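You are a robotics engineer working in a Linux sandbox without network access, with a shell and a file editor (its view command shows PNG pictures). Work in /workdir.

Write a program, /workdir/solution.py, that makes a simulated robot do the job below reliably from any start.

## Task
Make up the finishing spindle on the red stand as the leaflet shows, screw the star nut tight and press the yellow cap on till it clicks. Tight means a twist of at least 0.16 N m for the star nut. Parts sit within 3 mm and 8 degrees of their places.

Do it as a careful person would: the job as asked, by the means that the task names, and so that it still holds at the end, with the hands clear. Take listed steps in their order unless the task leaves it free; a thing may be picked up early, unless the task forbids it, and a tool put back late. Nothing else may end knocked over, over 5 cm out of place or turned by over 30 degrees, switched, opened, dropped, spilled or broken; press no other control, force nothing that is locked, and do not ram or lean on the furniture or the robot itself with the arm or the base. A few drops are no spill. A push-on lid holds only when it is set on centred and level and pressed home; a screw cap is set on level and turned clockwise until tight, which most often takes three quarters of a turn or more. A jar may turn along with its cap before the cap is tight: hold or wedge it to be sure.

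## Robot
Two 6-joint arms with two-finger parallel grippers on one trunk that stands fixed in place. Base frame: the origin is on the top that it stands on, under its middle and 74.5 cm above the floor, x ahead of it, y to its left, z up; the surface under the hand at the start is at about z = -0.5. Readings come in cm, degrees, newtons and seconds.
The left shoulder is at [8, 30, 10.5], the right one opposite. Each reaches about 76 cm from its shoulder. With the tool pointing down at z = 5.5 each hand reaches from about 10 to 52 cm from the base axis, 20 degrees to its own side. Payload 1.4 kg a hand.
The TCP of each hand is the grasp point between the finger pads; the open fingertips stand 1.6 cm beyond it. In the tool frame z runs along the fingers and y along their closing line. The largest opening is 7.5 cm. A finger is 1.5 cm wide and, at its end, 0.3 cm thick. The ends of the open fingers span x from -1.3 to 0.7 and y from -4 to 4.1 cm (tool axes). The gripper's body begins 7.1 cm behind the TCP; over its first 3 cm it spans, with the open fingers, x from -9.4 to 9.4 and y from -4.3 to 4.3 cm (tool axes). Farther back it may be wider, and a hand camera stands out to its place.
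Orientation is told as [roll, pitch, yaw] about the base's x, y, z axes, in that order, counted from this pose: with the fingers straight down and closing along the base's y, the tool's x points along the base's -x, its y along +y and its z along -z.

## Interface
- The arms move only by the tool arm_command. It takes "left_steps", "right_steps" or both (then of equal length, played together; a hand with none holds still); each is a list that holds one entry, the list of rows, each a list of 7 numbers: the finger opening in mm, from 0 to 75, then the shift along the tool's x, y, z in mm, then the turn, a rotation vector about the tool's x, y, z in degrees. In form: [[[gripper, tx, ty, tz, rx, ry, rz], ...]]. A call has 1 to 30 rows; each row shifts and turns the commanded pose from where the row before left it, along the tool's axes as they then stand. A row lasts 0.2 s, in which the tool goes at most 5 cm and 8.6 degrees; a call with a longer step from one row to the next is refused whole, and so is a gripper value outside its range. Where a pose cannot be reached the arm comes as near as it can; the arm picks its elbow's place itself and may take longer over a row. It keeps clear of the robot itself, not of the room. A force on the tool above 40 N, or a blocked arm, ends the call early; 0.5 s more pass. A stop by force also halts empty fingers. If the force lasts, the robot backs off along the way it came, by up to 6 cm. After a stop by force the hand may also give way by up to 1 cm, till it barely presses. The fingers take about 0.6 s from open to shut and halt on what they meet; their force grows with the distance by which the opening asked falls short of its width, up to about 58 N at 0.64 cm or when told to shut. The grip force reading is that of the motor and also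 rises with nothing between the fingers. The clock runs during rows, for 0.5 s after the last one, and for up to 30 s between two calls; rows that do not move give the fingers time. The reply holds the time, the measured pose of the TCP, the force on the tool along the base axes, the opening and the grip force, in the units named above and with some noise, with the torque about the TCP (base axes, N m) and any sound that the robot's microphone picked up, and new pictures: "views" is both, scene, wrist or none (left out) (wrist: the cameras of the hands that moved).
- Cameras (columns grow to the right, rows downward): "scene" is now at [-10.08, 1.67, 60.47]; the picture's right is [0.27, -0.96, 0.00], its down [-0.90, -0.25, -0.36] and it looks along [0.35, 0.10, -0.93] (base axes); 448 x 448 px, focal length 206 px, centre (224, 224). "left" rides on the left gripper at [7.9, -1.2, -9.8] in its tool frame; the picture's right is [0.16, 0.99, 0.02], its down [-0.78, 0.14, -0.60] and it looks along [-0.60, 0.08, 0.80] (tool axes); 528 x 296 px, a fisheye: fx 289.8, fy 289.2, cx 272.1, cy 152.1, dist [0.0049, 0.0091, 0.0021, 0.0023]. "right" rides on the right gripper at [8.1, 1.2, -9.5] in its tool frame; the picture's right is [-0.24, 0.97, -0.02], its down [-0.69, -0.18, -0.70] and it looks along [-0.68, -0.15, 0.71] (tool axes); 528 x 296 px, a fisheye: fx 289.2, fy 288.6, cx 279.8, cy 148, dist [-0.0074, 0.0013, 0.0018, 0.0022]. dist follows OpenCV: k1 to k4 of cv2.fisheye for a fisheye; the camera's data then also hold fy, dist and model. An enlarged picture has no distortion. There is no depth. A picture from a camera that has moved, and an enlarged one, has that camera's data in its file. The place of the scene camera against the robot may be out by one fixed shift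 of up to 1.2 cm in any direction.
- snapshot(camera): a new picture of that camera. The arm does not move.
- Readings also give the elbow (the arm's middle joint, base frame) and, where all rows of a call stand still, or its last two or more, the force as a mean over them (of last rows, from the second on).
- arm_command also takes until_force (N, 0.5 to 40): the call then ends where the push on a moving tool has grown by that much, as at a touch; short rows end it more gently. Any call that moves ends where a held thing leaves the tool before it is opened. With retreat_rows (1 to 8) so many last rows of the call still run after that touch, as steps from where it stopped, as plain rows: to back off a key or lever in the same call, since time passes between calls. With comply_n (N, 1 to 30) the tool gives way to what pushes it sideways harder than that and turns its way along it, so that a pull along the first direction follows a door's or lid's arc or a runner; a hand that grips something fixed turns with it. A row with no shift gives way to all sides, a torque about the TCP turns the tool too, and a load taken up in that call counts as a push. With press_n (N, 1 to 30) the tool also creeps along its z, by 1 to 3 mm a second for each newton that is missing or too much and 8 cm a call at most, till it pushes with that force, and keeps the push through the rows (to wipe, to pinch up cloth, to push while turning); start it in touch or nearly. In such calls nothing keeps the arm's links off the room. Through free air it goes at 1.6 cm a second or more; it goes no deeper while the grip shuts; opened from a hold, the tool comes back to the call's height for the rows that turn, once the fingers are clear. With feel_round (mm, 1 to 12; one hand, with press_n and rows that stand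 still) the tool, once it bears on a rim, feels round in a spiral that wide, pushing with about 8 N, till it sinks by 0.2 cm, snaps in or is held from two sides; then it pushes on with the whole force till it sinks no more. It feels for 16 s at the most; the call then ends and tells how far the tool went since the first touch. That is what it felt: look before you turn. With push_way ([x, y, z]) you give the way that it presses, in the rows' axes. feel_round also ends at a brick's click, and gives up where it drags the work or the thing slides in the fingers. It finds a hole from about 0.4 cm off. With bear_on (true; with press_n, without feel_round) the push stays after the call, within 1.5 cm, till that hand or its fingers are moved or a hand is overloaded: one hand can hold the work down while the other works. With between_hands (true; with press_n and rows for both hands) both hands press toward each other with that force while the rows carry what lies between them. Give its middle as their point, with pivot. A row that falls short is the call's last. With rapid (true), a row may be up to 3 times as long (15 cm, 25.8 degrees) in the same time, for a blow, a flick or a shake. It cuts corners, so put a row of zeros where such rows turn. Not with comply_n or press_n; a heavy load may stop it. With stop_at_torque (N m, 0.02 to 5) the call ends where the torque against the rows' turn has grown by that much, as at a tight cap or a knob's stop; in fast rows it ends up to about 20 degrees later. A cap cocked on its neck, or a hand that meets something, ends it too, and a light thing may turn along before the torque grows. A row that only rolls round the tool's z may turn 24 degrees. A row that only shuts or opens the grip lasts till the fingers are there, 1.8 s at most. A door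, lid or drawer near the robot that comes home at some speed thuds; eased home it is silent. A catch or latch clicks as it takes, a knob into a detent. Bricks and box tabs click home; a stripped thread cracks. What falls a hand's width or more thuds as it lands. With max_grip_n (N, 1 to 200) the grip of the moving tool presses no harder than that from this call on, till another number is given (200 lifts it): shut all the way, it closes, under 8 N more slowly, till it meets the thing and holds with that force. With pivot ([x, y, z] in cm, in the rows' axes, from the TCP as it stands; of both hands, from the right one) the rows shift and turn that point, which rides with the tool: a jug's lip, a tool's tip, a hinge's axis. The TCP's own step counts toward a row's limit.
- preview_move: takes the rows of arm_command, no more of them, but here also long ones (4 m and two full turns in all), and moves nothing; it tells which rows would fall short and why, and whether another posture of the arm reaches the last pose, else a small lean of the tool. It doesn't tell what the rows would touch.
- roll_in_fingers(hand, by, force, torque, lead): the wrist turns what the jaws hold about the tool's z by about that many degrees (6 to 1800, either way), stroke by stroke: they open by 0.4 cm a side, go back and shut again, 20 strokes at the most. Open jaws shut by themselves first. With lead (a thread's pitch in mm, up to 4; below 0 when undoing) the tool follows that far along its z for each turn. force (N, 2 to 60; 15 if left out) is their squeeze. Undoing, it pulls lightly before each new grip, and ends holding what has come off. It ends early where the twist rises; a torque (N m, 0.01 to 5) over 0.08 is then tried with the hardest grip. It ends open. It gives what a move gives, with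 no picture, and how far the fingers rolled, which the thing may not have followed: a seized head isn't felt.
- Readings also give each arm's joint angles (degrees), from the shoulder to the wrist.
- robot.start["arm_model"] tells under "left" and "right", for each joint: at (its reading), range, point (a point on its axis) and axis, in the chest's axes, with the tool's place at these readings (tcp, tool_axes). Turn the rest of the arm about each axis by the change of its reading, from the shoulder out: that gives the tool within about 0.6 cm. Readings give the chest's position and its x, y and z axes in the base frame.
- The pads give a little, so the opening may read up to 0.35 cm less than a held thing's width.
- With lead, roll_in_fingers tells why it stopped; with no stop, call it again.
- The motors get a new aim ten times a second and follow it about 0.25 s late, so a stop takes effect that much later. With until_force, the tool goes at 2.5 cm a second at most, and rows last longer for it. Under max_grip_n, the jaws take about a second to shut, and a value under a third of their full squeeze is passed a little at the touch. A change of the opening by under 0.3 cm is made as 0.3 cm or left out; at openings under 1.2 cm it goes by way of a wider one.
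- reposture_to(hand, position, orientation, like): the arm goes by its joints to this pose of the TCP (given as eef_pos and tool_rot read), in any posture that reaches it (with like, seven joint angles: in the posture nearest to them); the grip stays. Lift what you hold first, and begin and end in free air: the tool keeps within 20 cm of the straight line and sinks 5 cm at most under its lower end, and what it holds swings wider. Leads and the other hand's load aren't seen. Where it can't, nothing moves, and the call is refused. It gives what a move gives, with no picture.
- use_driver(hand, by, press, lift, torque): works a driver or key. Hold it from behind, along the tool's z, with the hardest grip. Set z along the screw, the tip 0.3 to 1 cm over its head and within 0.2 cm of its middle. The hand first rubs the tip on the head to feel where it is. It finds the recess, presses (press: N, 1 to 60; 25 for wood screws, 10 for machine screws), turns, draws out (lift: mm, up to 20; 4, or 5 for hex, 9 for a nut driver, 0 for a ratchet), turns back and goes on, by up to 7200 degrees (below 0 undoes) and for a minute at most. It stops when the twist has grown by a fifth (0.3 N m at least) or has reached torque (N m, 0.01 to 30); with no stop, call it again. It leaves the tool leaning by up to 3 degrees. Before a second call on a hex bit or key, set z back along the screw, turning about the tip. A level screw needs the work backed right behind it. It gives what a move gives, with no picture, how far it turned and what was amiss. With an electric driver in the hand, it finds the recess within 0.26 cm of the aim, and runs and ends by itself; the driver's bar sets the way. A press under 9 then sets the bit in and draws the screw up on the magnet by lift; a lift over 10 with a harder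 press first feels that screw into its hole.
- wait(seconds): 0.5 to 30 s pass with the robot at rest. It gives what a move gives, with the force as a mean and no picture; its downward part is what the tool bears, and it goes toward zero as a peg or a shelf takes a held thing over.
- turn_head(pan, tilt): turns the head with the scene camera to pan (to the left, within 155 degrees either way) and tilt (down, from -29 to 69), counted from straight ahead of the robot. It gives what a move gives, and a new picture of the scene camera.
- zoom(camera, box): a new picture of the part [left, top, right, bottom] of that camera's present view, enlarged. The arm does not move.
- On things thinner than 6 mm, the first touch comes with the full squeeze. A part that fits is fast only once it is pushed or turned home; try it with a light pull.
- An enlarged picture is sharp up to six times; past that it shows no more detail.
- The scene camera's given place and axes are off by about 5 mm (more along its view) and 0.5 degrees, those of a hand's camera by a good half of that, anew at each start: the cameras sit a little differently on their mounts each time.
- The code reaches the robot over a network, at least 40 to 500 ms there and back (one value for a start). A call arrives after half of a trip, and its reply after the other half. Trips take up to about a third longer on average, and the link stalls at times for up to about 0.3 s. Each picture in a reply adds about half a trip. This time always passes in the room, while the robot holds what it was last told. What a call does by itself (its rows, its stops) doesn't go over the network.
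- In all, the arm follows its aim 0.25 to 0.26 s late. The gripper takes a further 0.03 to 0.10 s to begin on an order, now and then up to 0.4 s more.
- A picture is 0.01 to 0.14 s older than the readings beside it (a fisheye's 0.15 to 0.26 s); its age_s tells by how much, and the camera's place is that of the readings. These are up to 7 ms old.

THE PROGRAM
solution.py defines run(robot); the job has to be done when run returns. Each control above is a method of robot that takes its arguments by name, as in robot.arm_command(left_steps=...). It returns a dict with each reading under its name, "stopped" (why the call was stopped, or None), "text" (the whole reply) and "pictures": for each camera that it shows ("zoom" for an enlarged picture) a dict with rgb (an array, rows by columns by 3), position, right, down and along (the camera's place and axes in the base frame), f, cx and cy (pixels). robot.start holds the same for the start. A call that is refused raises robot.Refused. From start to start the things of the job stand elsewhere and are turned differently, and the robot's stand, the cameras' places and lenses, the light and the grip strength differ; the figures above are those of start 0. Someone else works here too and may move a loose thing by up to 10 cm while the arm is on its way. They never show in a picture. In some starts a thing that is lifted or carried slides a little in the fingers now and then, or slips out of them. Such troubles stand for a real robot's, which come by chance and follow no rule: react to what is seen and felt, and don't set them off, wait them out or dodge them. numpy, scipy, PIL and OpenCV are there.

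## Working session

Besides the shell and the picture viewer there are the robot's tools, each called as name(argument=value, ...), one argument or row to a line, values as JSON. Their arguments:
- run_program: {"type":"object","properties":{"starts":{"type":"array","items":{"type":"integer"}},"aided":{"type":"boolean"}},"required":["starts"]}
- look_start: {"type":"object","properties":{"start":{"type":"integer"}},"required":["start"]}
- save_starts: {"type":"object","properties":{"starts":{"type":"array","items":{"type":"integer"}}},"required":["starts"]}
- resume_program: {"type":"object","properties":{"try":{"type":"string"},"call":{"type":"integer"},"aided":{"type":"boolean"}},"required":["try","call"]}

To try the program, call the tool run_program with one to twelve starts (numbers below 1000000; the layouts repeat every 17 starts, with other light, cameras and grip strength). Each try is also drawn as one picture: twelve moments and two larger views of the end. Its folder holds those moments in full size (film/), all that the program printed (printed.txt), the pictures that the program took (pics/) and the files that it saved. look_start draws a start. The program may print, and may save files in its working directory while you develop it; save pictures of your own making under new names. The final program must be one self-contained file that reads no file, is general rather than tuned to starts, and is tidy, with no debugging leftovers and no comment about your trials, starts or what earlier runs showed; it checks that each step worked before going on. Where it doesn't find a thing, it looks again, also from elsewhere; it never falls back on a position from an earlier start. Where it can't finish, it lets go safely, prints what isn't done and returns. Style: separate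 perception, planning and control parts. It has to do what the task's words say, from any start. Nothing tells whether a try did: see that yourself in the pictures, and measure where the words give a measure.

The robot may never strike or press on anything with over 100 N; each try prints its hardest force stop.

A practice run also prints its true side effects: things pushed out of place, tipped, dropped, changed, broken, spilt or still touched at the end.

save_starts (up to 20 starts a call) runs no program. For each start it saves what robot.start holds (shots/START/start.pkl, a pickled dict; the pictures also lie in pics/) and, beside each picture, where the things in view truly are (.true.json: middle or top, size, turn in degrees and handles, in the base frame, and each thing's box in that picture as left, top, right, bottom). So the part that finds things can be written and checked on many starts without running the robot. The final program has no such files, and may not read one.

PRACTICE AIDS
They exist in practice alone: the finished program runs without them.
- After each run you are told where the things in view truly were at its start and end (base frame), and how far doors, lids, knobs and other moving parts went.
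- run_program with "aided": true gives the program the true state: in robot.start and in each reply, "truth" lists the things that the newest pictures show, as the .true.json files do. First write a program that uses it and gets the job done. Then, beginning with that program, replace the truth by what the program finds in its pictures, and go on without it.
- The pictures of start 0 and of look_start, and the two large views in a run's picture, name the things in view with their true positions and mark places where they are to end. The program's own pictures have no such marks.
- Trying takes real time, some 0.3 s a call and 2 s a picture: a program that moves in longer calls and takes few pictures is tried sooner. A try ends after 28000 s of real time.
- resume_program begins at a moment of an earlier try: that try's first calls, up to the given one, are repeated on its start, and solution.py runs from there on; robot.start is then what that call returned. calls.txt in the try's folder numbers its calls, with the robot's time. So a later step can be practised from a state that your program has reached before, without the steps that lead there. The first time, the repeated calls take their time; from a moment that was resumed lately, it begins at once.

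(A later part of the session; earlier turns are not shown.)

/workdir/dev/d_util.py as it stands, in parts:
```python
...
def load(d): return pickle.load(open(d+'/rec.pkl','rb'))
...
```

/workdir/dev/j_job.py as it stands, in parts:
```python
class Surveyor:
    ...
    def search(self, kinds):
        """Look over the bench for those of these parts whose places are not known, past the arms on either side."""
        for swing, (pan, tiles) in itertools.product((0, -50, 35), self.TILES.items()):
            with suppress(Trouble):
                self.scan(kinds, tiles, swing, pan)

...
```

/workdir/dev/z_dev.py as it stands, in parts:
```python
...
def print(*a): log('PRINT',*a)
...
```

```bash
cd /workdir && cat dev/b_fitting.py dev/c_shapes.py dev/f_sight.py
```

```text
# ======================================================================================
# Perception: shapes and how they are fitted to the edges in a picture
# ======================================================================================


def polygon(radius, corners, start=0.0, at=(0.0, 0.0)):
    return radius * heading(start + np.arange(corners) * 360.0 / corners)[:, :2] + at


def lifted(points, z):
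    return np.column_stack([points, np.full(len(points), float(z))])


def hidden_by(planes, points, eye):
    """Which lines of sight from points to eye pass through a convex solid."""
    depth = points @ planes[:, :3].T + planes[:, 3] + 0.01
    slope = (eye - points) @ planes[:, :3].T
    cross = -depth / np.where(np.abs(slope) < 1e-9, 1e-9, slope)
    enter = np.where(slope < 0, cross, 0).max(1)
    leave = np.where(slope >= 0, cross, 1).min(1)
    return np.maximum(enter, 0) < np.minimum(leave, 1)


class Shape:
    """Convex solids about an upright axis, and the edges that a camera can see on them."""

    def __init__(self):
        self.solids, self.sides, self.edges = [], [], []

    def line(self, a, b, count):
        share = (np.arange(count)[:, None] + 0.5) / count
        self.edges.append(np.hstack([a + share * (b - a), np.tile((b - a) / count, (count, 1))]))
        return self

    def loop(self, corners, z, count):
        corners = lifted(corners, z)
        for a, b in zip(corners, np.roll(corners, -1, 0)):
            self.line(a, b, count)
        return self

    def circle(self, radius, z, count, at=(0.0, 0.0), arc=(0.0, 360.0)):
        step = (arc[1] - arc[0]) / count
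        angles = arc[0] + (np.arange(count) + 0.5) * step
        self.edges.append(np.hstack([radius * heading(angles) + [*at, z],
                                     radius * np.radians(step) * heading(angles + 90)]))
        return self

    def block(self, lower, z0, upper, z1, count=0):
        lower, upper = lifted(lower, z0), lifted(upper, z1)
        self.solids.append(np.unique(ConvexHull(np.vstack([lower, upper])).equations.round(6), axis=0))
        for a, b in zip(lower, upper) if count else ():
            self.line(a, b, count)
        return self

    def barrel(self, r0, z0, r1, z1, count=0, at=(0.0, 0.0)):
        if count:
            self.sides.append((np.array([*at, 0.0]), r0, z0, r1, z1, count))
        return self.block(polygon(r0, 24, at=at), z0, polygon(r1, 24, at=at), z1)

    def add(self, other, z):
        self.solids += [planes - np.outer(planes[:, 2], [0, 0, 0, z]) for planes in other.solids]
        self.sides += [(at, r0, z0 + z, r1, z1 + z, count) for at, r0, z0, r1, z1, count in other.sides]
        self.edges += [edges + [0, 0, z, 0, 0, 0] for edges in other.edges]
        return self

    def all_edges(self, eye):
        edges = list(self.edges)
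        for at, r0, z0, r1, z1, count in self.sides:
            sight = eye - at
            cosine = (r0 + (r1 - r0) * (sight[2] - z0) / (z1 - z0)) / max(np.hypot(*sight[:2]), 1e-6)
            share = (np.arange(count)[:, None] + 0.5) / count
            for sign in (-1, 1):
                out = heading(bearing(sight) + sign * np.degrees(np.arccos(np.clip(cosine, -1, 1))))
                a, b = at + r0 * out + z0 * UP, at + r1 * out + z1 * UP
                along = (b - a) / count * (abs(cosine) < 1)
                edges.append(np.hstack([a + share * (b - a), np.tile(along, (count, 1))]))
        return np.vstack(edges)

    def visible(self, points, eye):
        seen = np.ones(len(points), bool)
        for planes in self.solids:
            seen[seen] = ~hidden_by(planes, points[seen], eye)
        return seen

    def outline(self, eye):
        """Points on the visible edges, and the stretch of edge that each stands for."""
        edges = self.all_edges(eye)
        edges = edges[self.visible(edges[:, :3], eye)]
        return edges[:, :3], edges[:, 3:]


@dataclass
class Sighting:
    """A shape where a picture shows it. Support is the share of its outline that lies on edges."""

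    shape: Shape
    pose: Pose
    scale: float
    support: float = 0.0

    def point(self, z):
        return self.pose.p + self.pose.axis * z * self.scale

    def nudged(self, step):
        pose = self.pose.turned(step[3:6], self.pose.p).shifted(step[:3])
        return replace(self, pose=pose, scale=self.scale * (1 + step[6]))


class Edges:
    """The edges in one view. Screens are convex solids known to stand in the line of sight."""

    def __init__(self, view, screens=(), blur=1.0):
        self.view, self.screens = view, screens
        tone = cv2.GaussianBlur(view.rgb.astype(np.float32), (0, 0), blur)
        level = 32 * (cv2.GaussianBlur(tone, (0, 0), 7) + 25)
        self.gx, self.gy = cv2.Scharr(tone, -1, 1, 0) / level, cv2.Scharr(tone, -1, 0, 1) / level
        xx, yy, xy = (self.gx ** 2).sum(2), (self.gy ** 2).sum(2), (self.gx * self.gy).sum(2)
        self.floor = max(3.5 * np.sqrt(np.percentile(xx + yy, 35)), 0.012 / blur)
        strongest = cv2.dilate(xx + yy, np.ones((2 * int(blur + 0.5) + 1,) * 2, np.uint8))
        self.grain = np.dstack([xx - yy, 2 * xy]) / (0.5 * (xx + yy + strongest) + self.floor ** 2)[..., None]

    def trace(self, sighting, border=2):
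        """The visible outline: points, pixels, normals in the picture and lengths in pixels."""
        view = self.view
        points, along = sighting.shape.outline(sighting.pose.inverse()(view.pose.p) / sighting.scale)
        points, along = sighting.pose(points * sighting.scale), along * sighting.scale @ sighting.pose.R.T
        pixels = view.project(points)
        tangent = view.project(points + along / 2) - view.project(points - along / 2)
        length = np.linalg.norm(tangent, axis=1)
        keep = view.shows(pixels, border) & (length > 1e-3)
        for planes in self.screens:
            keep &= ~hidden_by(planes, points, view.pose.p)
        return points[keep], pixels[keep], unit(tangent[keep, ::-1] * [1, -1]), length[keep]

    @staticmethod
    def sample(image, pixels):
        flat = pixels.astype(np.float32).reshape(1, -1, 2)
        values = [cv2.remap(image, flat[:, first:first + 32000], None, cv2.INTER_LINEAR)
                  for first in range(0, flat.shape[1], 32000)]
        return np.concatenate(values, 1).reshape(pixels.shape[:-1] + image.shape[2:])

    @staticmethod
    def doubled(normals):
        return np.column_stack([normals[:, 0] ** 2 - normals[:, 1] ** 2, 2 * normals[:, 0] * normals[:, 1]])

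    def rated(self, sighting):
        _, pixels, normals, length = self.trace(sighting)
        if len(pixels) < 12:
            return replace(sighting, support=0.0)
        agreement = (self.sample(self.grain, pixels) * self.doubled(normals)).sum(1)
        return replace(sighting, support=float(np.average(agreement, weights=np.sqrt(length))))

    def slid(self, sighting, reach, level=False):
        """The sighting moved across the view, by up to reach, to where its outline matches best."""
        points, pixels, normals, length = self.trace(sighting, -60)
        if len(pixels) < 12:
            return replace(sighting, support=0.0)
        middle = points.mean(0)
        span = int(min(reach * self.view.pixels_per_cm(middle), 220)) + 1
        pad = span + 61
        grain = [cv2.copyMakeBorder(self.grain[..., k], pad, pad, pad, pad, cv2.BORDER_CONSTANT) for k in (0, 1)]
        weights = self.doubled(normals) * (np.sqrt(length) / np.sqrt(length).sum())[:, None]
        score = np.zeros((2 * span + 1,) * 2, np.float32)
        for (u, v), weight in zip(np.rint(pixels).astype(int) + pad - span, weights):
            for k in (0, 1):
                cv2.scaleAdd(grain[k][v:v + 2 * span + 1, u:u + 2 * span + 1], weight[k], score, score)
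        _, best, _, place = cv2.minMaxLoc(score)
        pixel = self.view.project(middle) + np.array(place) - span
        if level:
            moved = self.view.on_level(pixel, middle[2])
        else:
            moved = self.view.pose.p + self.view.rays(pixel) * np.linalg.norm(middle - self.view.pose.p)
        return replace(sighting, pose=sighting.pose.shifted(moved - middle), support=best)

    def offsets(self, pixels, normals, reach):
        """How far along each normal the nearest clear edge lies, and how clear it is."""
        steps = np.arange(-reach - 0.5, reach + 0.75, 0.5)
        across = pixels[:, None] + steps[:, None] * normals[:, None]
        tangents = normals[:, None, ::-1] * [1, -1]
        gx, gy = (sum(self.sample(g, across + k * tangents) for k in (-1.5, 0, 1.5)) / 3 for g in (self.gx, self.gy))
        nx, ny = normals[:, None, :1], normals[:, None, 1:]
        rise = np.linalg.norm(gx * nx + gy * ny, axis=2)
        skew = np.linalg.norm(gx * ny - gy * nx, axis=2)[:, 1:-1]
        before, here, after = rise[:, :-2], rise[:, 1:-1], rise[:, 2:]
        clear = here ** 2 / (here ** 2 + self.floor ** 2 + 9 * skew ** 2) * ((here >= before) & (here > after))
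        pick = (clear * np.sqrt(here) * np.exp(-(steps[1:-1] / reach) ** 2)).argmax(1)
        before, here, after, clear = (a[np.arange(len(pick)), pick] for a in (before, here, after, clear))
        fine = 0.25 * (after - before) / np.maximum(2 * here - before - after, 1e-9)
        return steps[1:-1][pick] + np.clip(fine, -0.25, 0.25), clear

    def equations(self, sighting, reach):
        """Weighted linear equations for the step (shift, turn, growth) that puts the outline on the edges."""
        points, pixels, normals, length = self.trace(sighting)
        if len(pixels) < 12:
            return np.zeros((0, 7)), np.zeros(0)
        offset, clear = self.offsets(pixels, normals, reach)
        pull = np.stack([((self.view.project(points + 1e-3 * e) - pixels) * normals).sum(1) / 1e-3
                         for e in np.eye(3)], 1)
        arm = points - sighting.pose.p
        rows = np.column_stack([pull, np.radians(np.cross(arm, pull)), (arm * pull).sum(1)])
        weight = clear * np.sqrt(np.minimum(length / 4, 1) / (1 + (offset / (0.35 * reach)) ** 2)) / 0.6
        return rows * weight[:, None], offset * weight


def refine(sighting, pictures, freedom, reaches=(4, 3, 2, 2, 1.5, 1.5)):
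    """Fit a sighting to the edges of some pictures. Freedom: likely error in x, y, z, the turns and the scale."""
    freedom = np.asarray(freedom, float)
    total = np.zeros(7)
    for reach in reaches:
        rows, offsets = (np.concatenate(a) for a in zip(*(edges.equations(sighting, reach) for edges in pictures)))
        rows = rows * freedom
        step = np.linalg.solve(rows.T @ rows + np.eye(7), rows.T @ offsets - total)
        total += step
        sighting = sighting.nudged(step * freedom)
    return replace(sighting, support=float(np.mean([edges.rated(sighting).support for edges in pictures])))


def best_of(sightings):
    return max(sightings, key=lambda sighting: sighting.support)


def search(view, guesses, reach, freedom, screens=(), level=False):
    """Slide every guess over a half-size picture, then fit the most promising ones at full size."""
    coarse, fine = Edges(view.halved(), screens), Edges(view, screens)
    rough = sorted((coarse.slid(guess, reach, level) for guess in guesses), key=lambda found: -found.support)
    return best_of([refine(refine(found, [coarse], freedom, (5, 4, 3, 2)), [fine], freedom) for found in rough[:4]])


def variations(guess, view, depths=(0,), nods=(0,), leans=(0,), spins=(0,)):
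    """A guess nearer and farther, tipped towards the camera and sideways, and spun about its axis."""
    ray = unit(guess.pose.p - view.pose.p)
    across = unit(np.cross(ray, guess.pose.axis))
    ahead = np.cross(guess.pose.axis, across)
    return [guess.nudged([*(depth * ray), *(nod * across + lean * ahead + spin * guess.pose.axis), 0])
            for depth, nod, lean, spin in itertools.product(depths, nods, leans, spins)]


def ring_shape(radius, height):
    shape = Shape().barrel(radius, 0, radius, height, 4)
    return shape.circle(radius, 0, 48).circle(radius, height, 48).circle(1.0, height, 28)


def wheel_shape(radius, face):
    shape = Shape().barrel(radius, 0.3, radius, 1.9, 6).barrel(radius, 1.9, face, 2.2).barrel(2.39, 2.2, 2.39, 3.8, 8)
    shape.circle(radius, 0.3, 64).circle(radius, 1.9, 64).circle(face, 2.22, 64)
    return shape.circle(2.39, 2.2, 48).circle(2.39, 3.8, 64).loop(polygon(1.01, 6), 3.8, 6)


def nut_shape():
    shape = Shape().barrel(1.3, 0, 1.3, 2.0).circle(0.6, 2.0, 20)
    for angle in range(0, 360, 60):
        at, arc = 1.72 * heading(angle)[:2], (angle - 105, angle + 105)
        shape.barrel(0.635, 0.7, 0.635, 2.0, 4, at).circle(0.635, 2.0, 10, at, arc).circle(0.635, 0.7, 10, at, arc)
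    return shape


def cap_shape():
    shape = Shape().barrel(1.1, 0, 1.1, 1.6, 8).barrel(1.1, 1.6, 0.7, 2.0)
    return shape.circle(1.1, 0, 32).circle(1.1, 1.6, 32).circle(0.7, 2.0, 24)


def shaft_shape(length):
    """The six-sided shaft with its thread. The origin is the tip."""
    wide, narrow = polygon(0.985, 6), polygon(0.64, 6)
    shape = Shape().block(wide, -length, wide, -3.93, 24).loop(wide, -3.93, 5).block(wide, -3.93, narrow, -3.44, 4)
    shape.barrel(0.59, -3.44, 0.59, -0.2, 20).barrel(0.59, -0.2, 0.5, 0)
    return shape.circle(0.59, -3.44, 24).circle(0.59, -0.2, 24).circle(0.5, 0, 32)


def stand_shape():
    wide, top = polygon(6.5 * 2 ** 0.5, 4, 45), polygon(6.1 * 2 ** 0.5, 4, 45)
    shape = Shape().block(wide, 0.4, wide, 0.95).block(wide, 0.95, top, 1.4)
    shape.loop(wide, 0.5, 16).loop(wide, 0.95, 16).loop(top, 1.4, 16)
    for at in polygon(5 * 2 ** 0.5, 4, 45):
        bolt = polygon(0.7, 6, 30, at)
        shape.block(bolt, 1.4, bolt, 1.85).loop(bolt, 1.4, 2).loop(bolt, 1.85, 2)
    shape.barrel(4.0, 1.4, 2.6, 2.6).circle(4.0, 1.4, 32).circle(2.6, 2.6, 32)
    shape.barrel(1.8, 2.6, 1.8, COLLAR).circle(1.8, 2.6, 32).circle(1.8, COLLAR, 32)
    return shape.add(shaft_shape(TIP - COLLAR), TIP)


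def spindle_shape(stack):
    """The upper end of the spindle with what of the stack reaches up to it. The origin is the tip."""
    shape, z = shaft_shape(12), COLLAR - TIP
    for kind in stack:
        if z > -11:
            shape.add(kind.shape, z)
        z += kind.height
    return shape


def fingers_shape(opening):
    """The outline of both fingers as the hand's camera sees it, in the tool frame."""
    corners = np.array([[0.59, 2.03, -4.19], [0.59, 0.77, -1.2], [0.58, 0.56, 0.02], [0.59, 0.28, 1.55],
                        [0.52, 0.02, 1.58], [-0.59, 0.0, 1.47], [-3.1, 0.09, -1.28]]) + [0, opening / 2, 0]
    shape = Shape()
    for finger in (corners, corners * [1, -1, 1]):
        for a, b, count in zip(finger, finger[1:], (14, 10, 10, 4, 8, 14)):
            shape.line(a, b, count)
    return shape


def leaflet_shape():
    """The leaflet's border and the lines between its panels, one unit wide, from the middle of its lower edge."""
    shape = Shape().loop(on_leaflet(np.array([[0, 0], [1, 0], [1, 1], [0, 1]]))[:, :2], 0, 40)
    for across in PANEL_COLUMNS[1:-1]:
        shape.line(*on_leaflet(np.array([[across, PANEL_ROWS[0]], [across, PANEL_ROWS[-1]]])), 20)
    for down in PANEL_ROWS[:-1]:
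        shape.line(*on_leaflet(np.array([[PANEL_COLUMNS[0], down], [PANEL_COLUMNS[-1], down]])), 20)
    return shape


def on_leaflet(shares):
    """Points in the leaflet's frame for shares of the page's width and height, counted from its upper left corner."""
    return np.stack([shares[..., 0] - 0.5, 1 - shares[..., 1], 0 * shares[..., 0]], -1) * LEAFLET_SIZE


@dataclass(frozen=True, eq=False)
class Kind:
    """A kind of part at nominal size, with its origin in the middle of its underside.

    At face (radius, height) it has its colour, relative to the mat's grey.
    It is gripped across grip_radius, with the fingers' lowest corner at fingertip, best with them leaning by tilt.
    """

    name: str
    shape: Shape
    radius: float
    height: float
    face: tuple
    colour: tuple
    grip_radius: float
    fingertip: tuple
    tilt: float
    force: float = 45

    @property
    def six_sided(self):
        return self is NUT or self in WHEELS


COLLAR, TIP = 3.0, 23.1
FLANGE = Kind("flange", ring_shape(2.59, 0.8), 2.6, 0.8, (1.8, 0.8), (1.4, 1.4, 1.4), 2.6, (-0.15, 0, 0.05), 36)
SHORT_SPACER = Kind("short spacer", ring_shape(1.69, 1.4), 1.7, 1.4, (1.35, 1.4), (1.5, 1.25, 0.55), 1.7, (-0.2, 0, 0.1), 36)
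LONG_SPACER = Kind("long spacer", ring_shape(1.69, 2.2), 1.7, 2.2, (1.35, 2.2), (0.4, 0.65, 1.3), 1.7, (-0.2, 0, 0.5), 36)
DRUM = Kind("scouring drum", wheel_shape(5.0, 4.6), 5.0, 3.8, (3.9, 2.2), (1.6, 1.6, 1.7), 2.1, (-0.2, 0, 2.35), 36)
BRISTLE = Kind("bristle wheel", wheel_shape(5.95, 5.7), 6.0, 3.8, (4.6, 2.2), (0.3, 0.25, 0.25), 2.1, (-0.2, 0, 2.35), 36)
MOP = Kind("calico mop", wheel_shape(5.63, 5.3), 5.6, 3.8, (4.3, 2.2), (1.5, 1.5, 1.35), 2.1, (-0.2, 0, 2.35), 36)
NUT = Kind("star nut", nut_shape(), 2.4, 2.0, (1.1, 2.0), (0.33, 0.33, 0.35), 2.1, (0.0, 0, 0.2), 32)
CAP = Kind("thread cap", cap_shape(), 1.1, 2.0, (0.5, 2.0), (1.55, 1.3, 0.4), 1.1, (-0.2, 0, 0.35), 26, 15)
WHEELS, SPACERS = (DRUM, BRISTLE, MOP), (SHORT_SPACER, LONG_SPACER)
STAND, BORE = stand_shape(), Shape().loop(polygon(1.01, 6), 3.8, 8)
LEAFLET_SIZE = np.array([1.0, 0.714, 0.0])
LEAFLET_SLOPE = 60.0
PANEL_COLUMNS, PANEL_ROWS = np.linspace(0.02, 0.98, 5), np.linspace(0.1, 0.98, 4)
LEAFLET = leaflet_shape()


# ======================================================================================
# Perception: close views from a hand's camera
# ======================================================================================


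def sight_fingers(view, opening):
    guess = Sighting(fingers_shape(opening), Pose(np.zeros(3)), 1.0)
    edges = Edges(view, blur=0.8)
    found = best_of([refine(edges.slid(near, 0.7), [edges], [0.3, 0.3, 0.3, 0, 0, 0, 0])
                     for near in variations(guess, view, depths=(-1, -0.5, 0, 0.5, 1))])
    return found if found.support > 0.45 else guess


def sight_close(view, guess, doubt, spins=(0,), screens=()):
    """A thing that stands upright within about doubt (cm) of the guess."""
    depths = np.linspace(-doubt, doubt, 2 * int(doubt / 0.6) + 1 + 2 * (doubt < 0.6))
    leans = (-4, 0, 4) if doubt > 2 else (0,)
    freedom = [1, 1, 1, 0.5 + doubt, 0.5 + doubt, 4, 0]
    return search(view, variations(guess, view, depths, leans, leans, spins), doubt + 0.5, freedom, screens)


def sight_bore(view, wheel):
    """The wheel, spun about its axis until its six-sided bore fits the picture."""
    edges = [Edges(view, blur=0.8)]
    bores = variations(replace(wheel, shape=BORE), view, spins=range(-30, 30, 6))
    bore = best_of([refine(guess, edges, [0.05, 0.05, 0.05, 0, 0, 5, 0], (3, 2, 1.5)) for guess in bores])
    return wheel.nudged([0, 0, 0, *(wrap(bore.pose.yaw - wheel.pose.yaw) * wheel.pose.axis), 0])


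def sight_held(view, guess):
    """A part in the fingers, where it may have slid or swivelled."""
    spins = (-12, 0, 12) if guess.shape is NUT.shape else (0,)
    guesses = variations(guess, view, (-1, -0.5, 0, 0.5, 1), range(-16, 17, 4), spins=spins)
    return search(view, guesses, 1.5, [1, 1, 1, 4, 4, 4, 0])
```

```bash
cd /workdir && cat dev/f_survey.py dev/z_dev.py dev/x5.py dev/x7.py dev/d_body.py dev/ed.py ls.py sl
```

```text
# ======================================================================================
# Perception: the bench from the head camera
# ======================================================================================

TABLE_HEIGHT = -0.5
ON_THE_TABLE = [1, 1, 0.05, 0.2, 0.2, 6, 0.005]


def colour_at(view, points):
    return np.median(Edges.sample(view.rgb, np.clip(view.project(points), 0, view.size - 1)), 0) + 4.0


def colour_gap(a, b):
    """How unlike two colours are; a difference in hue counts more than one in brightness."""
    ratio = np.log(np.add(a, 0.7) / np.add(b, 0.7))
    return float(np.hypot(ratio.mean(), 4 * ratio.std()))


def red_patches(view):
    """Places on the table, within the arms' reach, of red patches about as large as the stand's plate."""
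    tone = cv2.blur(view.rgb.astype(np.float32), (3, 3)) + 5
    tone /= np.median(tone, (0, 1))
    labels, count = ndimage.label(tone[..., 0] > 1.6 * tone[..., 1:].max(2))
    patches = []
    for label in np.flatnonzero(np.bincount(labels.ravel())[1:] > 60) + 1:
        points = view.on_level(np.argwhere(labels == label)[:, ::-1], TABLE_HEIGHT + 1)
        (x, y), sides, _ = cv2.minAreaRect(points[:, :2].astype(np.float32))
        if np.hypot(x, y) < 65 and 5 < min(sides) and max(sides) < 24:
            patches.append((np.abs(np.array(sides) - 12.5).sum(), x, y))
    return [np.array([x, y, TABLE_HEIGHT]) for _, x, y in sorted(patches)]


def sight_stand(view, place):
    guesses = [Sighting(STAND, Pose(place, turn(2, yaw)), scale) for yaw in range(0, 90, 6) for scale in (0.92, 0.98, 1.04)]
    freedom, edges = [1, 1, 0.15, 0.3, 0.3, 5, 0.04], [Edges(view)]
    found = search(view, guesses, 3, freedom, level=True)
    return best_of([refine(found.nudged([0, 0, 0, 0, 0, yaw, 0]), edges, freedom) for yaw in (0, 90)])


def leaflet_guesses(view, stand):
    """Bright boards with a dark title that lean back behind the stand and face it, best first."""
    around, away, skew, width = (a.ravel() for a in np.meshgrid(
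        np.arange(-135, 136, 3), np.arange(14, 36, 1.5), np.arange(-45, 46, 5), np.arange(36, 49, 3)))
    origins = stand + away[:, None] * heading(around)
    axes = turn(2, around + skew - 90) @ turn(0, LEAFLET_SLOPE)
    grey = np.log(view.rgb.min(2).astype(np.float32) + 10)
    paper = cv2.GaussianBlur(cv2.morphologyEx(grey, cv2.MORPH_CLOSE, np.ones((5, 5))), (0, 0), 1)
    ink = paper - cv2.GaussianBlur(grey, (0, 0), 1.5)

    def read(image, shares):
        pixels = view.project(origins[:, None] + width[:, None, None] * (on_leaflet(shares) @ axes.swapaxes(1, 2)))
        return np.where(view.shows(pixels), Edges.sample(image, pixels), np.nan)

    steps = np.linspace(0.08, 0.92, 6)
    border = np.array([place for share in steps for place in [(share, 0), (share, 1), (0, share), (1, share)]])
    inward = 0.022 * ((border == 0) * 1.0 - (border == 1))
    signs = np.hstack([read(paper, border + inward) - read(paper, border - inward),
                       read(ink, np.array([(0.65 * share, 0.05) for share in steps])) - 0.15])
    scores = np.nansum(np.clip(signs, -0.1, 0.25), 1)
    guesses = []
    for _ in range(24):
        i = scores.argmax()
        guesses.append(Sighting(LEAFLET, Pose(origins[i], axes[i]), width[i]))
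        scores[np.linalg.norm(origins - origins[i], axis=1) < 2] = -np.inf
    return guesses


def page_corners(leaflet):
    return leaflet.pose(on_leaflet(np.array([[0, 0], [1, 0], [1, 1], [0, 1]])) * leaflet.scale)


def sight_leaflet(view, guesses):
    freedom = [2, 2, 0.1, 0.7, 0.7, 5, 0.05]
    coarse, fine = [Edges(view.halved())], [Edges(view)]
    return best_of([refine(refine(guess, coarse, freedom, (8, 6, 4, 3, 2)), fine, freedom) for guess in guesses])


def panel_colour(view, leaflet, step, boxes):
    """The colour, relative to the paper's, within boxes that are given as shares of a step's panel."""
    row, column = divmod(step - 1, 4)
    corner, size = [PANEL_COLUMNS[column], PANEL_ROWS[row]], [np.diff(PANEL_COLUMNS)[0], np.diff(PANEL_ROWS)[0]]

    def colour(areas):
        shares = np.array([(across, down) for left, top, right, bottom in areas
                           for across in np.linspace(left, right, 12) for down in np.linspace(top, bottom, 12)])
        return colour_at(view, leaflet.pose(on_leaflet(corner + shares * size) * leaflet.scale))

    return colour(boxes) / colour([(0.08, 0.45, 0.25, 0.7), (0.75, 0.45, 0.92, 0.7)])


def read_leaflet(view, leaflet):
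    """The parts in the order shown. A spacer is told by its icon, a wheel by its face in the panel that follows."""

    def matched(printed, steps, boxes):
        seen = [panel_colour(view, leaflet, step, boxes) for step in steps]
        return min(itertools.permutations(printed), key=lambda kinds: sum(
            colour_gap(colour, printed[kind]) ** 2 for kind, colour in zip(kinds, seen)))

    wheels = matched({DRUM: (0.87, 0.88, 0.9), BRISTLE: (0.33, 0.33, 0.33), MOP: (0.9, 0.88, 0.82)},
                     (4, 6, 8), [(0.24, 0.88, 0.31, 0.96), (0.69, 0.88, 0.76, 0.96)])
    spacers = matched({SHORT_SPACER: (0.6, 0.44, 0.23), LONG_SPACER: (0.17, 0.24, 0.46)},
                      (4, 6), [(0.87, 0.07, 0.95, 0.14)])
    return [FLANGE, wheels[0], spacers[0], wheels[1], spacers[1], wheels[2], FLANGE, NUT, CAP]


def likeness(view, kind, sighting, grey):
    """How well a sighting fits a kind of part: by its edges, and by the colour of its face against the mat's grey."""
    if grey is None:
        return sighting.support
    face = sighting.pose(lifted(polygon(kind.face[0], 24), kind.face[1]) * sighting.scale)
    return sighting.support - 0.6 * max(colour_gap(colour_at(view, face) / grey, kind.colour) - 0.3, 0)


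def upright_guesses(kind, place, scale, step):
    return [Sighting(kind.shape, Pose(place, turn(2, yaw)), scale) for yaw in range(0, 60, step if kind.six_sided else 60)]


def grid(middle, count, step=10.0):
    steps = (np.arange(count) - (count - 1) / 2) * step
    return middle + np.array([(x, y, 0) for x in steps for y in steps])


def spot_parts(view, kinds, cells, scale, grey):
    """Whatever looks like one of these kinds of part, around a grid of places on the table: (likeness, part)."""
    coarse, fine, spotted = Edges(view.halved()), Edges(view), []
    for kind in kinds:
        edges = coarse if kind in WHEELS else fine
        rough = [best_of([edges.slid(guess, 6, level=True) for guess in upright_guesses(kind, cell, scale, 15 if kind is NUT else 60)])
                 for cell in cells]
        for found in sorted(rough, key=lambda found: -found.support)[:6]:
            found = refine(found, [fine], ON_THE_TABLE, (3, 2, 1.5))
            if view.shows(view.project(found.pose.p), kind.radius * view.pixels_per_cm(found.pose.p) / 2):
                spotted.append((likeness(view, kind, found, grey), Part(kind, found.pose)))
    return spotted


def sight_loose(view, kind, place, scale, reach):
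    return search(view, upright_guesses(kind, place, scale, 10), reach, ON_THE_TABLE, level=True)


def clutter(edges, place, radius, grey):
    """Near zero where a round patch of the table shows the bare mat."""
    points = place + np.vstack([lifted(polygon(r, int(12 * r)), 0) for r in np.arange(0.5, radius, 0.3)])
    pixels = edges.view.project(points)
    busy = np.linalg.norm(edges.sample(edges.grain, pixels), axis=1) > 0.6
    return 10 * np.mean(busy | ~edges.view.shows(pixels)) + colour_gap(colour_at(edges.view, points) / grey, np.ones(3))


def sight_on_spindle(view, kind, world):
    """The likeliest sighting of a part anywhere on the spindle above the stack."""
    edges = Edges(view)
    heights = np.arange(-0.3, world.tip[2] - world.seat[2] + 0.5, 0.15)
    rough = [edges.slid(guess, 0.5) for height in heights
             for guess in upright_guesses(kind, world.seat + height * UP, world.scale, 10 if kind is NUT else 60)]
    return refine(best_of(rough), [edges], [0.3, 0.3, 0.3, 2, 2, 6, 0])


def distinct(spotted):
    """Of spotted parts that would overlap, the likeliest. Wheels come first, since a hub looks like a flange."""
    kept = []
    for score, part in sorted(spotted, key=lambda entry: -entry[0] - (entry[1].kind in WHEELS and entry[0] > 0.4)):
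        if not any(part.overlaps(other) for _, other in kept):
            kept.append((score, part))
    return kept


# ---- dev hooks
import pickle, time, os, traceback
np.set_printoptions(precision=2,suppress=True,linewidth=200)
DEV={'n':0,'calls':0,'rec':[],'link':None}
def log(*a):
    with open('log.txt','a') as f: f.write(' '.join(str(round(x,2) if isinstance(x,float) else x) for x in a)+'\n')
START=int(os.getcwd().split('start')[-1]) if 'start' in os.getcwd() else -1
def hook(owner,name):
    def deco(fn):
        d=globals() if owner is None else None;orig=d[name] if d else getattr(owner,name)
        def w(*a,**k): return fn(orig,*a,**k)
        d.__setitem__(name,w) if d else setattr(owner,name,w)
    return deco
@hook(Link,'call')
def _(o,s,c,**k):
    DEV['link']=s;r=o(s,c,**k);DEV['calls']+=1
    x=[x for x in r['text'].split('\n') if not x.startswith(('left_','right_','clock','chest','head','left joints','right joints','hardest','stops so','every row'))]
    if x and c not in('zoom','snapshot','turn_head'): log('    <',DEV['calls'],c,*x)
    return r
def show(a,tag):
    log('  %s %s #%d t%.0f'%(a.hand[0],tag,DEV['calls'],a.link.readings['clock']),a.pose.p,'miss',a.miss,'g',a.reading('grip_width'),'lag',a.order-a.motors(),''.join('-0+'[int(x)+1] for x in a.side),*(('F',a.reading('contact_force'),'M',a.reading('moment')) if DEV.get('F') else ()))
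for _n in ('move','swing','settle','grip'):
    @hook(Arm,_n)
    def _(o,s,*a,_n=_n,**k):
        r=o(s,*a,**k);show(s,_n);return r
@hook(None,'search')
def _(o,view,guesses,*a,**k):
    s=o(view,guesses,*a,**k);DEV['n']+=1;g=guesses[len(guesses)//2];im=view.rgb.copy()
    for u,v in Edges(view).trace(s)[1]: cv2.circle(im,(int(u+.5),int(v+.5)),1,(0,255,0),-1)
    cv2.imwrite('s%03d.jpg'%DEV['n'],im[...,::-1])
    log('    sight',DEV['n'],'#%d'%DEV['calls'],'off',s.pose.p-g.pose.p,'lean',np.degrees(s.pose.axis[:2]),'yaw %.1f (%.1f) sup %.2f'%(s.pose.yaw,wrap(s.pose.yaw-g.pose.yaw),s.support))
    DEV['rec'].append(dict(n=DEV['n'],call=DEV['calls'],cam=(view.pose.p,view.pose.R),guess=(g.pose.p,g.pose.R),found=(s.pose.p,s.pose.R),scale=s.scale,sup=s.support,by=[f.name for f in traceback.extract_stack()][-6:]))
    return s
@hook(Calibration,'learn')
def _(o,s,*a): o(s,*a);log('    cal',s.values[:4],'%.3f'%s.values[4],s.values[5:].reshape(2,-1)[HANDS.index(a[0])])
@hook(Fitter,'see_held')
def _(o,s):
    g=o(s);log('    held tilt %.1f twist %.1f'%(g.tilt,wrap(g.twist,60)),'tip',g.tool(FINGERTIP),'roll %.1f'%np.degrees(g.tool.R[2,1]));return g
@hook(Surveyor,'close_up')
def _(o,s,p,*a):
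    r=o(s,p,*a);log('   close_up',p.kind.name,p.pose.p,'yaw %.0f like %.2f'%(p.pose.yaw%60,r));return r
@hook(Surveyor,'height_on_spindle')
def _(o,s,k,e):
    r=o(s,k,e);log('   on_spindle',k.name,r);return r
@hook(None,'sight_on_spindle')
def _(o,view,k,w):
    s=o(view,k,w);im=view.rgb.copy();DEV['n']+=1
    for u,v in Edges(view).trace(s)[1]: cv2.circle(im,(int(u+.5),int(v+.5)),1,(0,255,0),-1)
    cv2.imwrite('s%03d.jpg'%DEV['n'],im[...,::-1]);log('    sight',DEV['n'],'on spindle',s.pose.p-w.seat,'lean',np.degrees(s.pose.axis[:2]),'sup %.2f'%s.support);dump((view,k,w),'on%03d.pkl'%DEV['n']);return s
@hook(Job,'best_pick')
def _(o,s,p,m):
    r=o(s,p,m);log('   best_pick',m,*([r[0],r[1].arm.hand,r[2].pose.p,'tilt',r[3].tilt,'az',r[4]] if r[1] else []));return r
@hook(Job,'fit')
def _(o,s,k):
    log('=====',k.name,'t%.0f'%DEV['link'].readings['clock']);checkpoint(s);return o(s,k)
@hook(Fitter,'twist')
def _(o,s,*a):
    DEV['F']=True;r=o(s,*a);log('   TWIST',r);return r
@hook(Arm,'press')
def _(o,s,p,n): o(s,p,n);show(s,'press %d'%n)
def print(*a): log('PRINT',*a)
def tr(name,near=None):
    r=DEV['link'].call('snapshot',camera='scene');ts=[t for t in r.get('truth',[]) if name in t['name']]
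    if not ts:
        for h in HANDS: ts+=[t for t in DEV['link'].call('snapshot',camera=h).get('truth',[]) if name in t['name']]
    t=max(ts,key=lambda t:t['centre'][2]) if ts else None
    log('      T',*([t['centre'],t['yaw'],t['tilt'],t['foot_top_z']] if t else []));return t
def _table():
    t={id(v):k for k,v in globals().items() if isinstance(v,(type,Kind,Shape))};t[id(DEV['link'])]='@link';return t
def dump(obj,name):
    t=_table()
    class P(pickle.Pickler):
        def persistent_id(s,o): return t.get(id(o))
    P(open(name,'wb')).dump(obj)
def undump(name,link):
    class U(pickle.Unpickler):
        def persistent_load(s,k): return link if k=='@link' else globals()[k]
    return U(open(name,'rb')).load()
def checkpoint(obj): dump(obj,'ck%d.pkl'%DEV['calls']);log('CHECKPOINT',DEV['calls']);pickle.dump(DEV['rec'],open('sights.pkl','wb'))
@hook(Job,'work')
def _(o,j):
    w=j.world;log(w.stand.p,w.stand.yaw,w.scale,w.leaflet.pose.p,w.leaflet.support,''.join(k.name[:2] for k in j.order),[f.arm.hand for f in j.fitters])
    try: o(j)
    finally: checkpoint(j)
@hook(Fitter,'set_down')
def _(o,s,p): log('   set_down',s.arm.grasp.kind.name,p);o(s,p)
@hook(Fitter,'look_down_on')
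def _(o,s,p): log('   hand scan',p);return o(s,p)
@hook(None,'run')
def _(o,robot):
    try: o(robot)
    except Exception: log(traceback.format_exc())
import re
def run(robot):
    try:
        j=Job(robot);rng=np.random.default_rng(START);out=[]
        for f in j.fitters:
            a=f.arm;kin=a.kin;n=0;sg=np.sign(kin.base[1])
            while n<200:
                b=sg*rng.uniform(-55,110);z=rng.choice([1.5,3,5,8,12,16,20,26]);R=hand_axes(b+rng.uniform(-75,75)*rng.uniform(.3,1),rng.uniform(-25,66));a.opening=rng.uniform(3,7)
                poses=[Pose(kin.base+r*heading(b)+z*UP,R) for r in np.linspace(28,8,26)];q=kin.along(poses)
                if kin.margin(q[:8]).min()<3: continue
                n+=1;rows=[];last=kin.pose(a.order)
                for x in [kin.pose(x) for x in np.linspace(a.order,q[0],5)[1:]]+poses:
                    s=last.inverse()@x;last=x;rows.append([10*a.opening,*(10*s.p).tolist(),*to_rotvec(s.R).tolist()])
                out.append((a.hand,a.opening,q,robot.preview_move(**{a.hand+'_steps':[rows]})['text']))
        pickle.dump(out,open('prev.pkl','wb'))
    except Exception: log(traceback.format_exc())
from d_p1 import *
import re,collections
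O=pickle.load(open('../runs/032_start5/prev.pkl','rb'));C=collections.Counter();free=[];hit=[]
for hand,poses,t in O:
    m=re.search(r'\(row (\d+): ([^;]*);',t);C[(re.sub(r'\d','',m[2]),int(m[1])>7) if m else t[:30]]+=1
    q=ARMS[hand].along([Pose(*p) for p in poses]);n=int(m[1])-1 if m else len(q)
    free+=[(hand,x) for x in q[:n]]
    if m and 'body' in m[2] and n>7: hit.append((hand,q[n]))
print(C)
def balls(L): return np.array([arm_balls(h,q,hand_balls(6))[0] for h,q in L])
r=arm_balls('left',np.zeros(6),hand_balls(6))[1];F,H=balls(free),balls(hit)
def gap(c): return np.minimum(rod_distance(c,*Planner.MAST)-2.8,post_distance(c,3*UP,5.5))-r
if __name__=='__main__':
  g=gap(H);print(np.percentile(g.min(1),[0,10,25,50,75,90,100]))
  for i in np.argsort(-g.min(1))[::6]:
    k=g[i].argmin();print('%.1f'%g[i,k],k,H[i,k],'tcp',ARMS[hit[i][0]].pose(hit[i][1]).p)
def sub(f,*pairs):
    s=open('/workdir/dev/'+f).read()
    for a,b in zip(pairs[::2],pairs[1::2]):
        assert s.count(a)==1,(f,s.count(a),a[:60]);s=s.replace(a,b)
    open('/workdir/dev/'+f,'w').write(s)
def between(f,a,b,new):
    s=open('/workdir/dev/'+f).read();assert s.count(a)==1,(f,a);i=s.index(a);j=s.index(b,i+len(a)) if b else len(s)
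    open('/workdir/dev/'+f,'w').write(s[:i]+new+s[j:])
import sys,re,glob
for d in sys.argv[1:]:
    out=[];last=None
    for l in open(d+'/log.txt'):
        l=l.strip();o=None
        if l.startswith('====='): o='\n  '*0+'|'+l.split()[1][:3]+l.split()[-1][1:]
        elif l.startswith('best_pick'):
            w=l.split();o=('%s%s%.0f'%('' if w[1]=='True' else 'mv',w[3][0].upper(),float(w[2]))) if len(w)>2 else ('NONE' if w[1]=='True' else None)
        elif l.startswith('on_spindle'): o='h'+l.split()[-1]
        elif l.startswith('PRINT'): o='DONE' if 'is made up' in l else '['+l[6:].replace('Setback: ','').replace('did not finish a move','')[:110]+']'
        elif l.startswith('TWIST'): o='T'+l.split()[1]
        elif l.startswith(('set_down','hand scan')): o=l.split()[0]
        elif 'preview_move' in l: o='p' if 'short' in l else None
        elif l.startswith('<'):
            m=re.search('heard: \w+( \w+)?',l);o='(%s %s)'%(l.split()[1],m[0][7:]) if m else None
        elif l.startswith('NOTE'): o=l[5:]
        elif re.match(r'\w*(Error|Exception)',l): o='!!'+l[:150]
        if o: out.append(o)
    s=re.sub(r'(p )+',lambda m:'p%d '%(len(m[0])//2),' '.join(out))
    print('#'+d.split('start')[1],s[:1300])
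#!/bin/sh
grep -v "    cal \|every row\|CHECK" $1/log.txt | sed 's/hardest press of base.*so far: [0-9]* N//; s/stops so far: [0-9]*//; s/ lag \[.*\] [-+0]*//; s/; the commanded.*//; s/approached as far as the arm can//; s/  */ /g' | grep -v '^ < [0-9]* [a-z_]* *$' | grep -m1 -B${3:-5} -A${4:-5} -- "$2" | cut -c1-170 | head -70
```

```bash
cd /workdir/dev && cat d_p1.py d_util.py | head -70; cat > d_body4.py <<'E'
from d_p1 import *
import re,collections
O=pickle.load(open('../runs/036_start9/prev.pkl','rb'));C=collections.Counter()
for hand,op,q,t in O:
    m=re.search(r'\(row (\d+): ([^;]*);',t);C[(re.sub(r'[\d.]','',m[2]),int(m[1])>5) if m else t[:30]]+=1
for k,v in C.most_common(): print(v,k)
print([t for _,_,_,t in O if 'body' in t][:3])
E
python d_body4.py
```

```text
from d_util import *
import time
globals().update(lib('a_geometry.py','b_fitting.py','c_shapes.py','e_world.py','f_sight.py','f_survey.py','g_planning.py'))
np.set_printoptions(precision=1,suppress=True,linewidth=200,floatmode='fixed')
S=pickle.load(open('s1.pkl','rb'));K=[FLANGE,DRUM,SHORT_SPACER,BRISTLE,LONG_SPACER,MOP,FLANGE,NUT,CAP]
def world(d):
    D=load(d);s=S[d];w=World(Pose(s[0],s[1]),s[2],Sighting(LEAFLET,Pose(s[3],s[4]),s[5]))
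    w.loose=[Part(k,Pose(np.array(t['centre'][:2]+[s[0][2]]),turn(2,t['yaw']+30*(k in WHEELS)))) for t in D['truth'] for k in set(K) if k.name in t['name']]
    return w
if __name__=='__main__':
  for d in sets()[:16]:
    w=world(d);out=[]
    for k in K:
        o=[(c,g,az,p,h) for p in w.loose if p.kind is k for h in HANDS[:1 if d.endswith('start0') else 2] for pl in [Planner(w,h,None,p)] for c,g,az in pl.picks(p,pl.mounting)[:1]]
        if o:
            c,g,az,p,h=min(o,key=lambda x:x[0]);w.loose.remove(p);pl=Planner(w,h);m=pl.mounting(g)
            out.append('%s:%s%.0f/t%.0f'%(k.name[:2],h[0].upper(),c,g.tilt)+('/g%.1f'%pl.lowering(g,m[1])[2] if k not in(NUT,CAP) and pl.lowering(g,m[1])[2]>1.3 else ''))
        else: out.append(k.name[:2]+(':NONE' if any(p.kind is k for p in w.loose) else ':?'))
        if k is NUT:
            for h in HANDS:
              for t in (20,32,44):
                pl=Planner(w,h);az=pl.azimuths(w.tip,5);c=pl.mounting_costs(Grasp.leaning(NUT,w.scale,t),az);out.append('%d'%(5*(c<15).sum()))
        w.stack.append(k)
    print(d.split('start')[1],*out)
import pickle,glob,cv2,numpy as np
from PIL import Image
def sets(): return sorted(glob.glob('/workdir/runs/008*')+glob.glob('/workdir/runs/009*'),key=lambda d:int(d.split('start')[1]))
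def load(d): return pickle.load(open(d+'/rec.pkl','rb'))
def sheet(ims,out,cols=4,size=None,labels=None):
    if size: ims=[cv2.resize(i,(size,int(size*i.shape[0]/i.shape[1])),interpolation=cv2.INTER_AREA if i.shape[1]>size else cv2.INTER_CUBIC) for i in ims]
    w=max(i.shape[1] for i in ims);h=max(i.shape[0] for i in ims)
    m=np.zeros((h*((len(ims)+cols-1)//cols),w*cols,3),np.uint8)
    for k,i in enumerate(ims):
        i=np.ascontiguousarray(i if i.ndim==3 else np.dstack([i]*3)).copy()
        if labels: cv2.putText(i,str(labels[k]),(2,12),0,.45,(0,255,0),1)
        m[(k//cols)*h:(k//cols)*h+i.shape[0],(k%cols)*w:(k%cols)*w+i.shape[1]]=i
    Image.fromarray(m).save('/workdir/pics/'+out)
def draw(e,s,im=None,k=1,col=(0,255,0)):
    im=cv2.resize(e.view.rgb,None,fx=k,fy=k,interpolation=cv2.INTER_CUBIC) if im is None else im
    for u,v in e.trace(s)[1]: cv2.circle(im,(int(round((u+.5)*k-.5)),int(round((v+.5)*k-.5))),1 if k>1 else 0,col,-1)
    return im
def crop(e,s,size=300,pad=1.25,extra=()):
    px=e.trace(s)[1]
    if len(px)==0: return cv2.resize(e.view.rgb,(size,size))
    c=(px.min(0)+px.max(0))/2;h=max((px.max(0)-px.min(0)).max()/2*pad,8);k=size/(2*h)
    M=np.array([[k,0,size/2-k*c[0]],[0,k,size/2-k*c[1]]])
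    im=cv2.warpAffine(e.view.rgb,M,(size,size),flags=cv2.INTER_CUBIC)
    im=(255*(im/255.)**0.7).astype(np.uint8)
    for t,col in [(x,(255,0,255)) for x in extra]+[(s,(0,255,0))]:
        for u,v in e.trace(t)[1]@M[:,:2].T+M[:,2]:
            if 0<=u<size-1 and 0<=v<size-1: im[int(v):int(v)+2,int(u):int(u)+2]=col
    return im
def lib(*names):
    import sys,types
    m=types.ModuleType('sol');sys.modules['sol']=m
    exec(compile(''.join(open('/workdir/dev/'+n).read() for n in names),'sol','exec'),m.__dict__)
    return {k:v for k,v in m.__dict__.items() if not k.startswith('__')}
258 ("the arm would meet the robot's body", True)
107 ('joint  at its end ( is at the shoulder)', True)
34 every row is in reach
1 ("the arm can't take that pose from this posture", True)
["left hand would fall short: row 24, 25, 26, 27, 28, 29, 30 (row 24: the arm would meet the robot's body; short by 0.8 cm and 0.0 degrees; no clear posture reaches the last pose from here)", "left hand would fall short: row 20, 21, 22, 23, 24, 25, 26, 27, 28, 29, 30 (row 20: the arm would meet the robot's body; short by 0.3 cm and 0.0 degrees; no clear posture reaches the last pose from here)", "left hand would fall short: row 21, 22, 23, 24, 25, 26, 27, 28, 29, 30 (row 21: the arm would meet the robot's body; short by 0.8 cm and 0.0 degrees; no clear posture reaches the last pose from here)"]
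```

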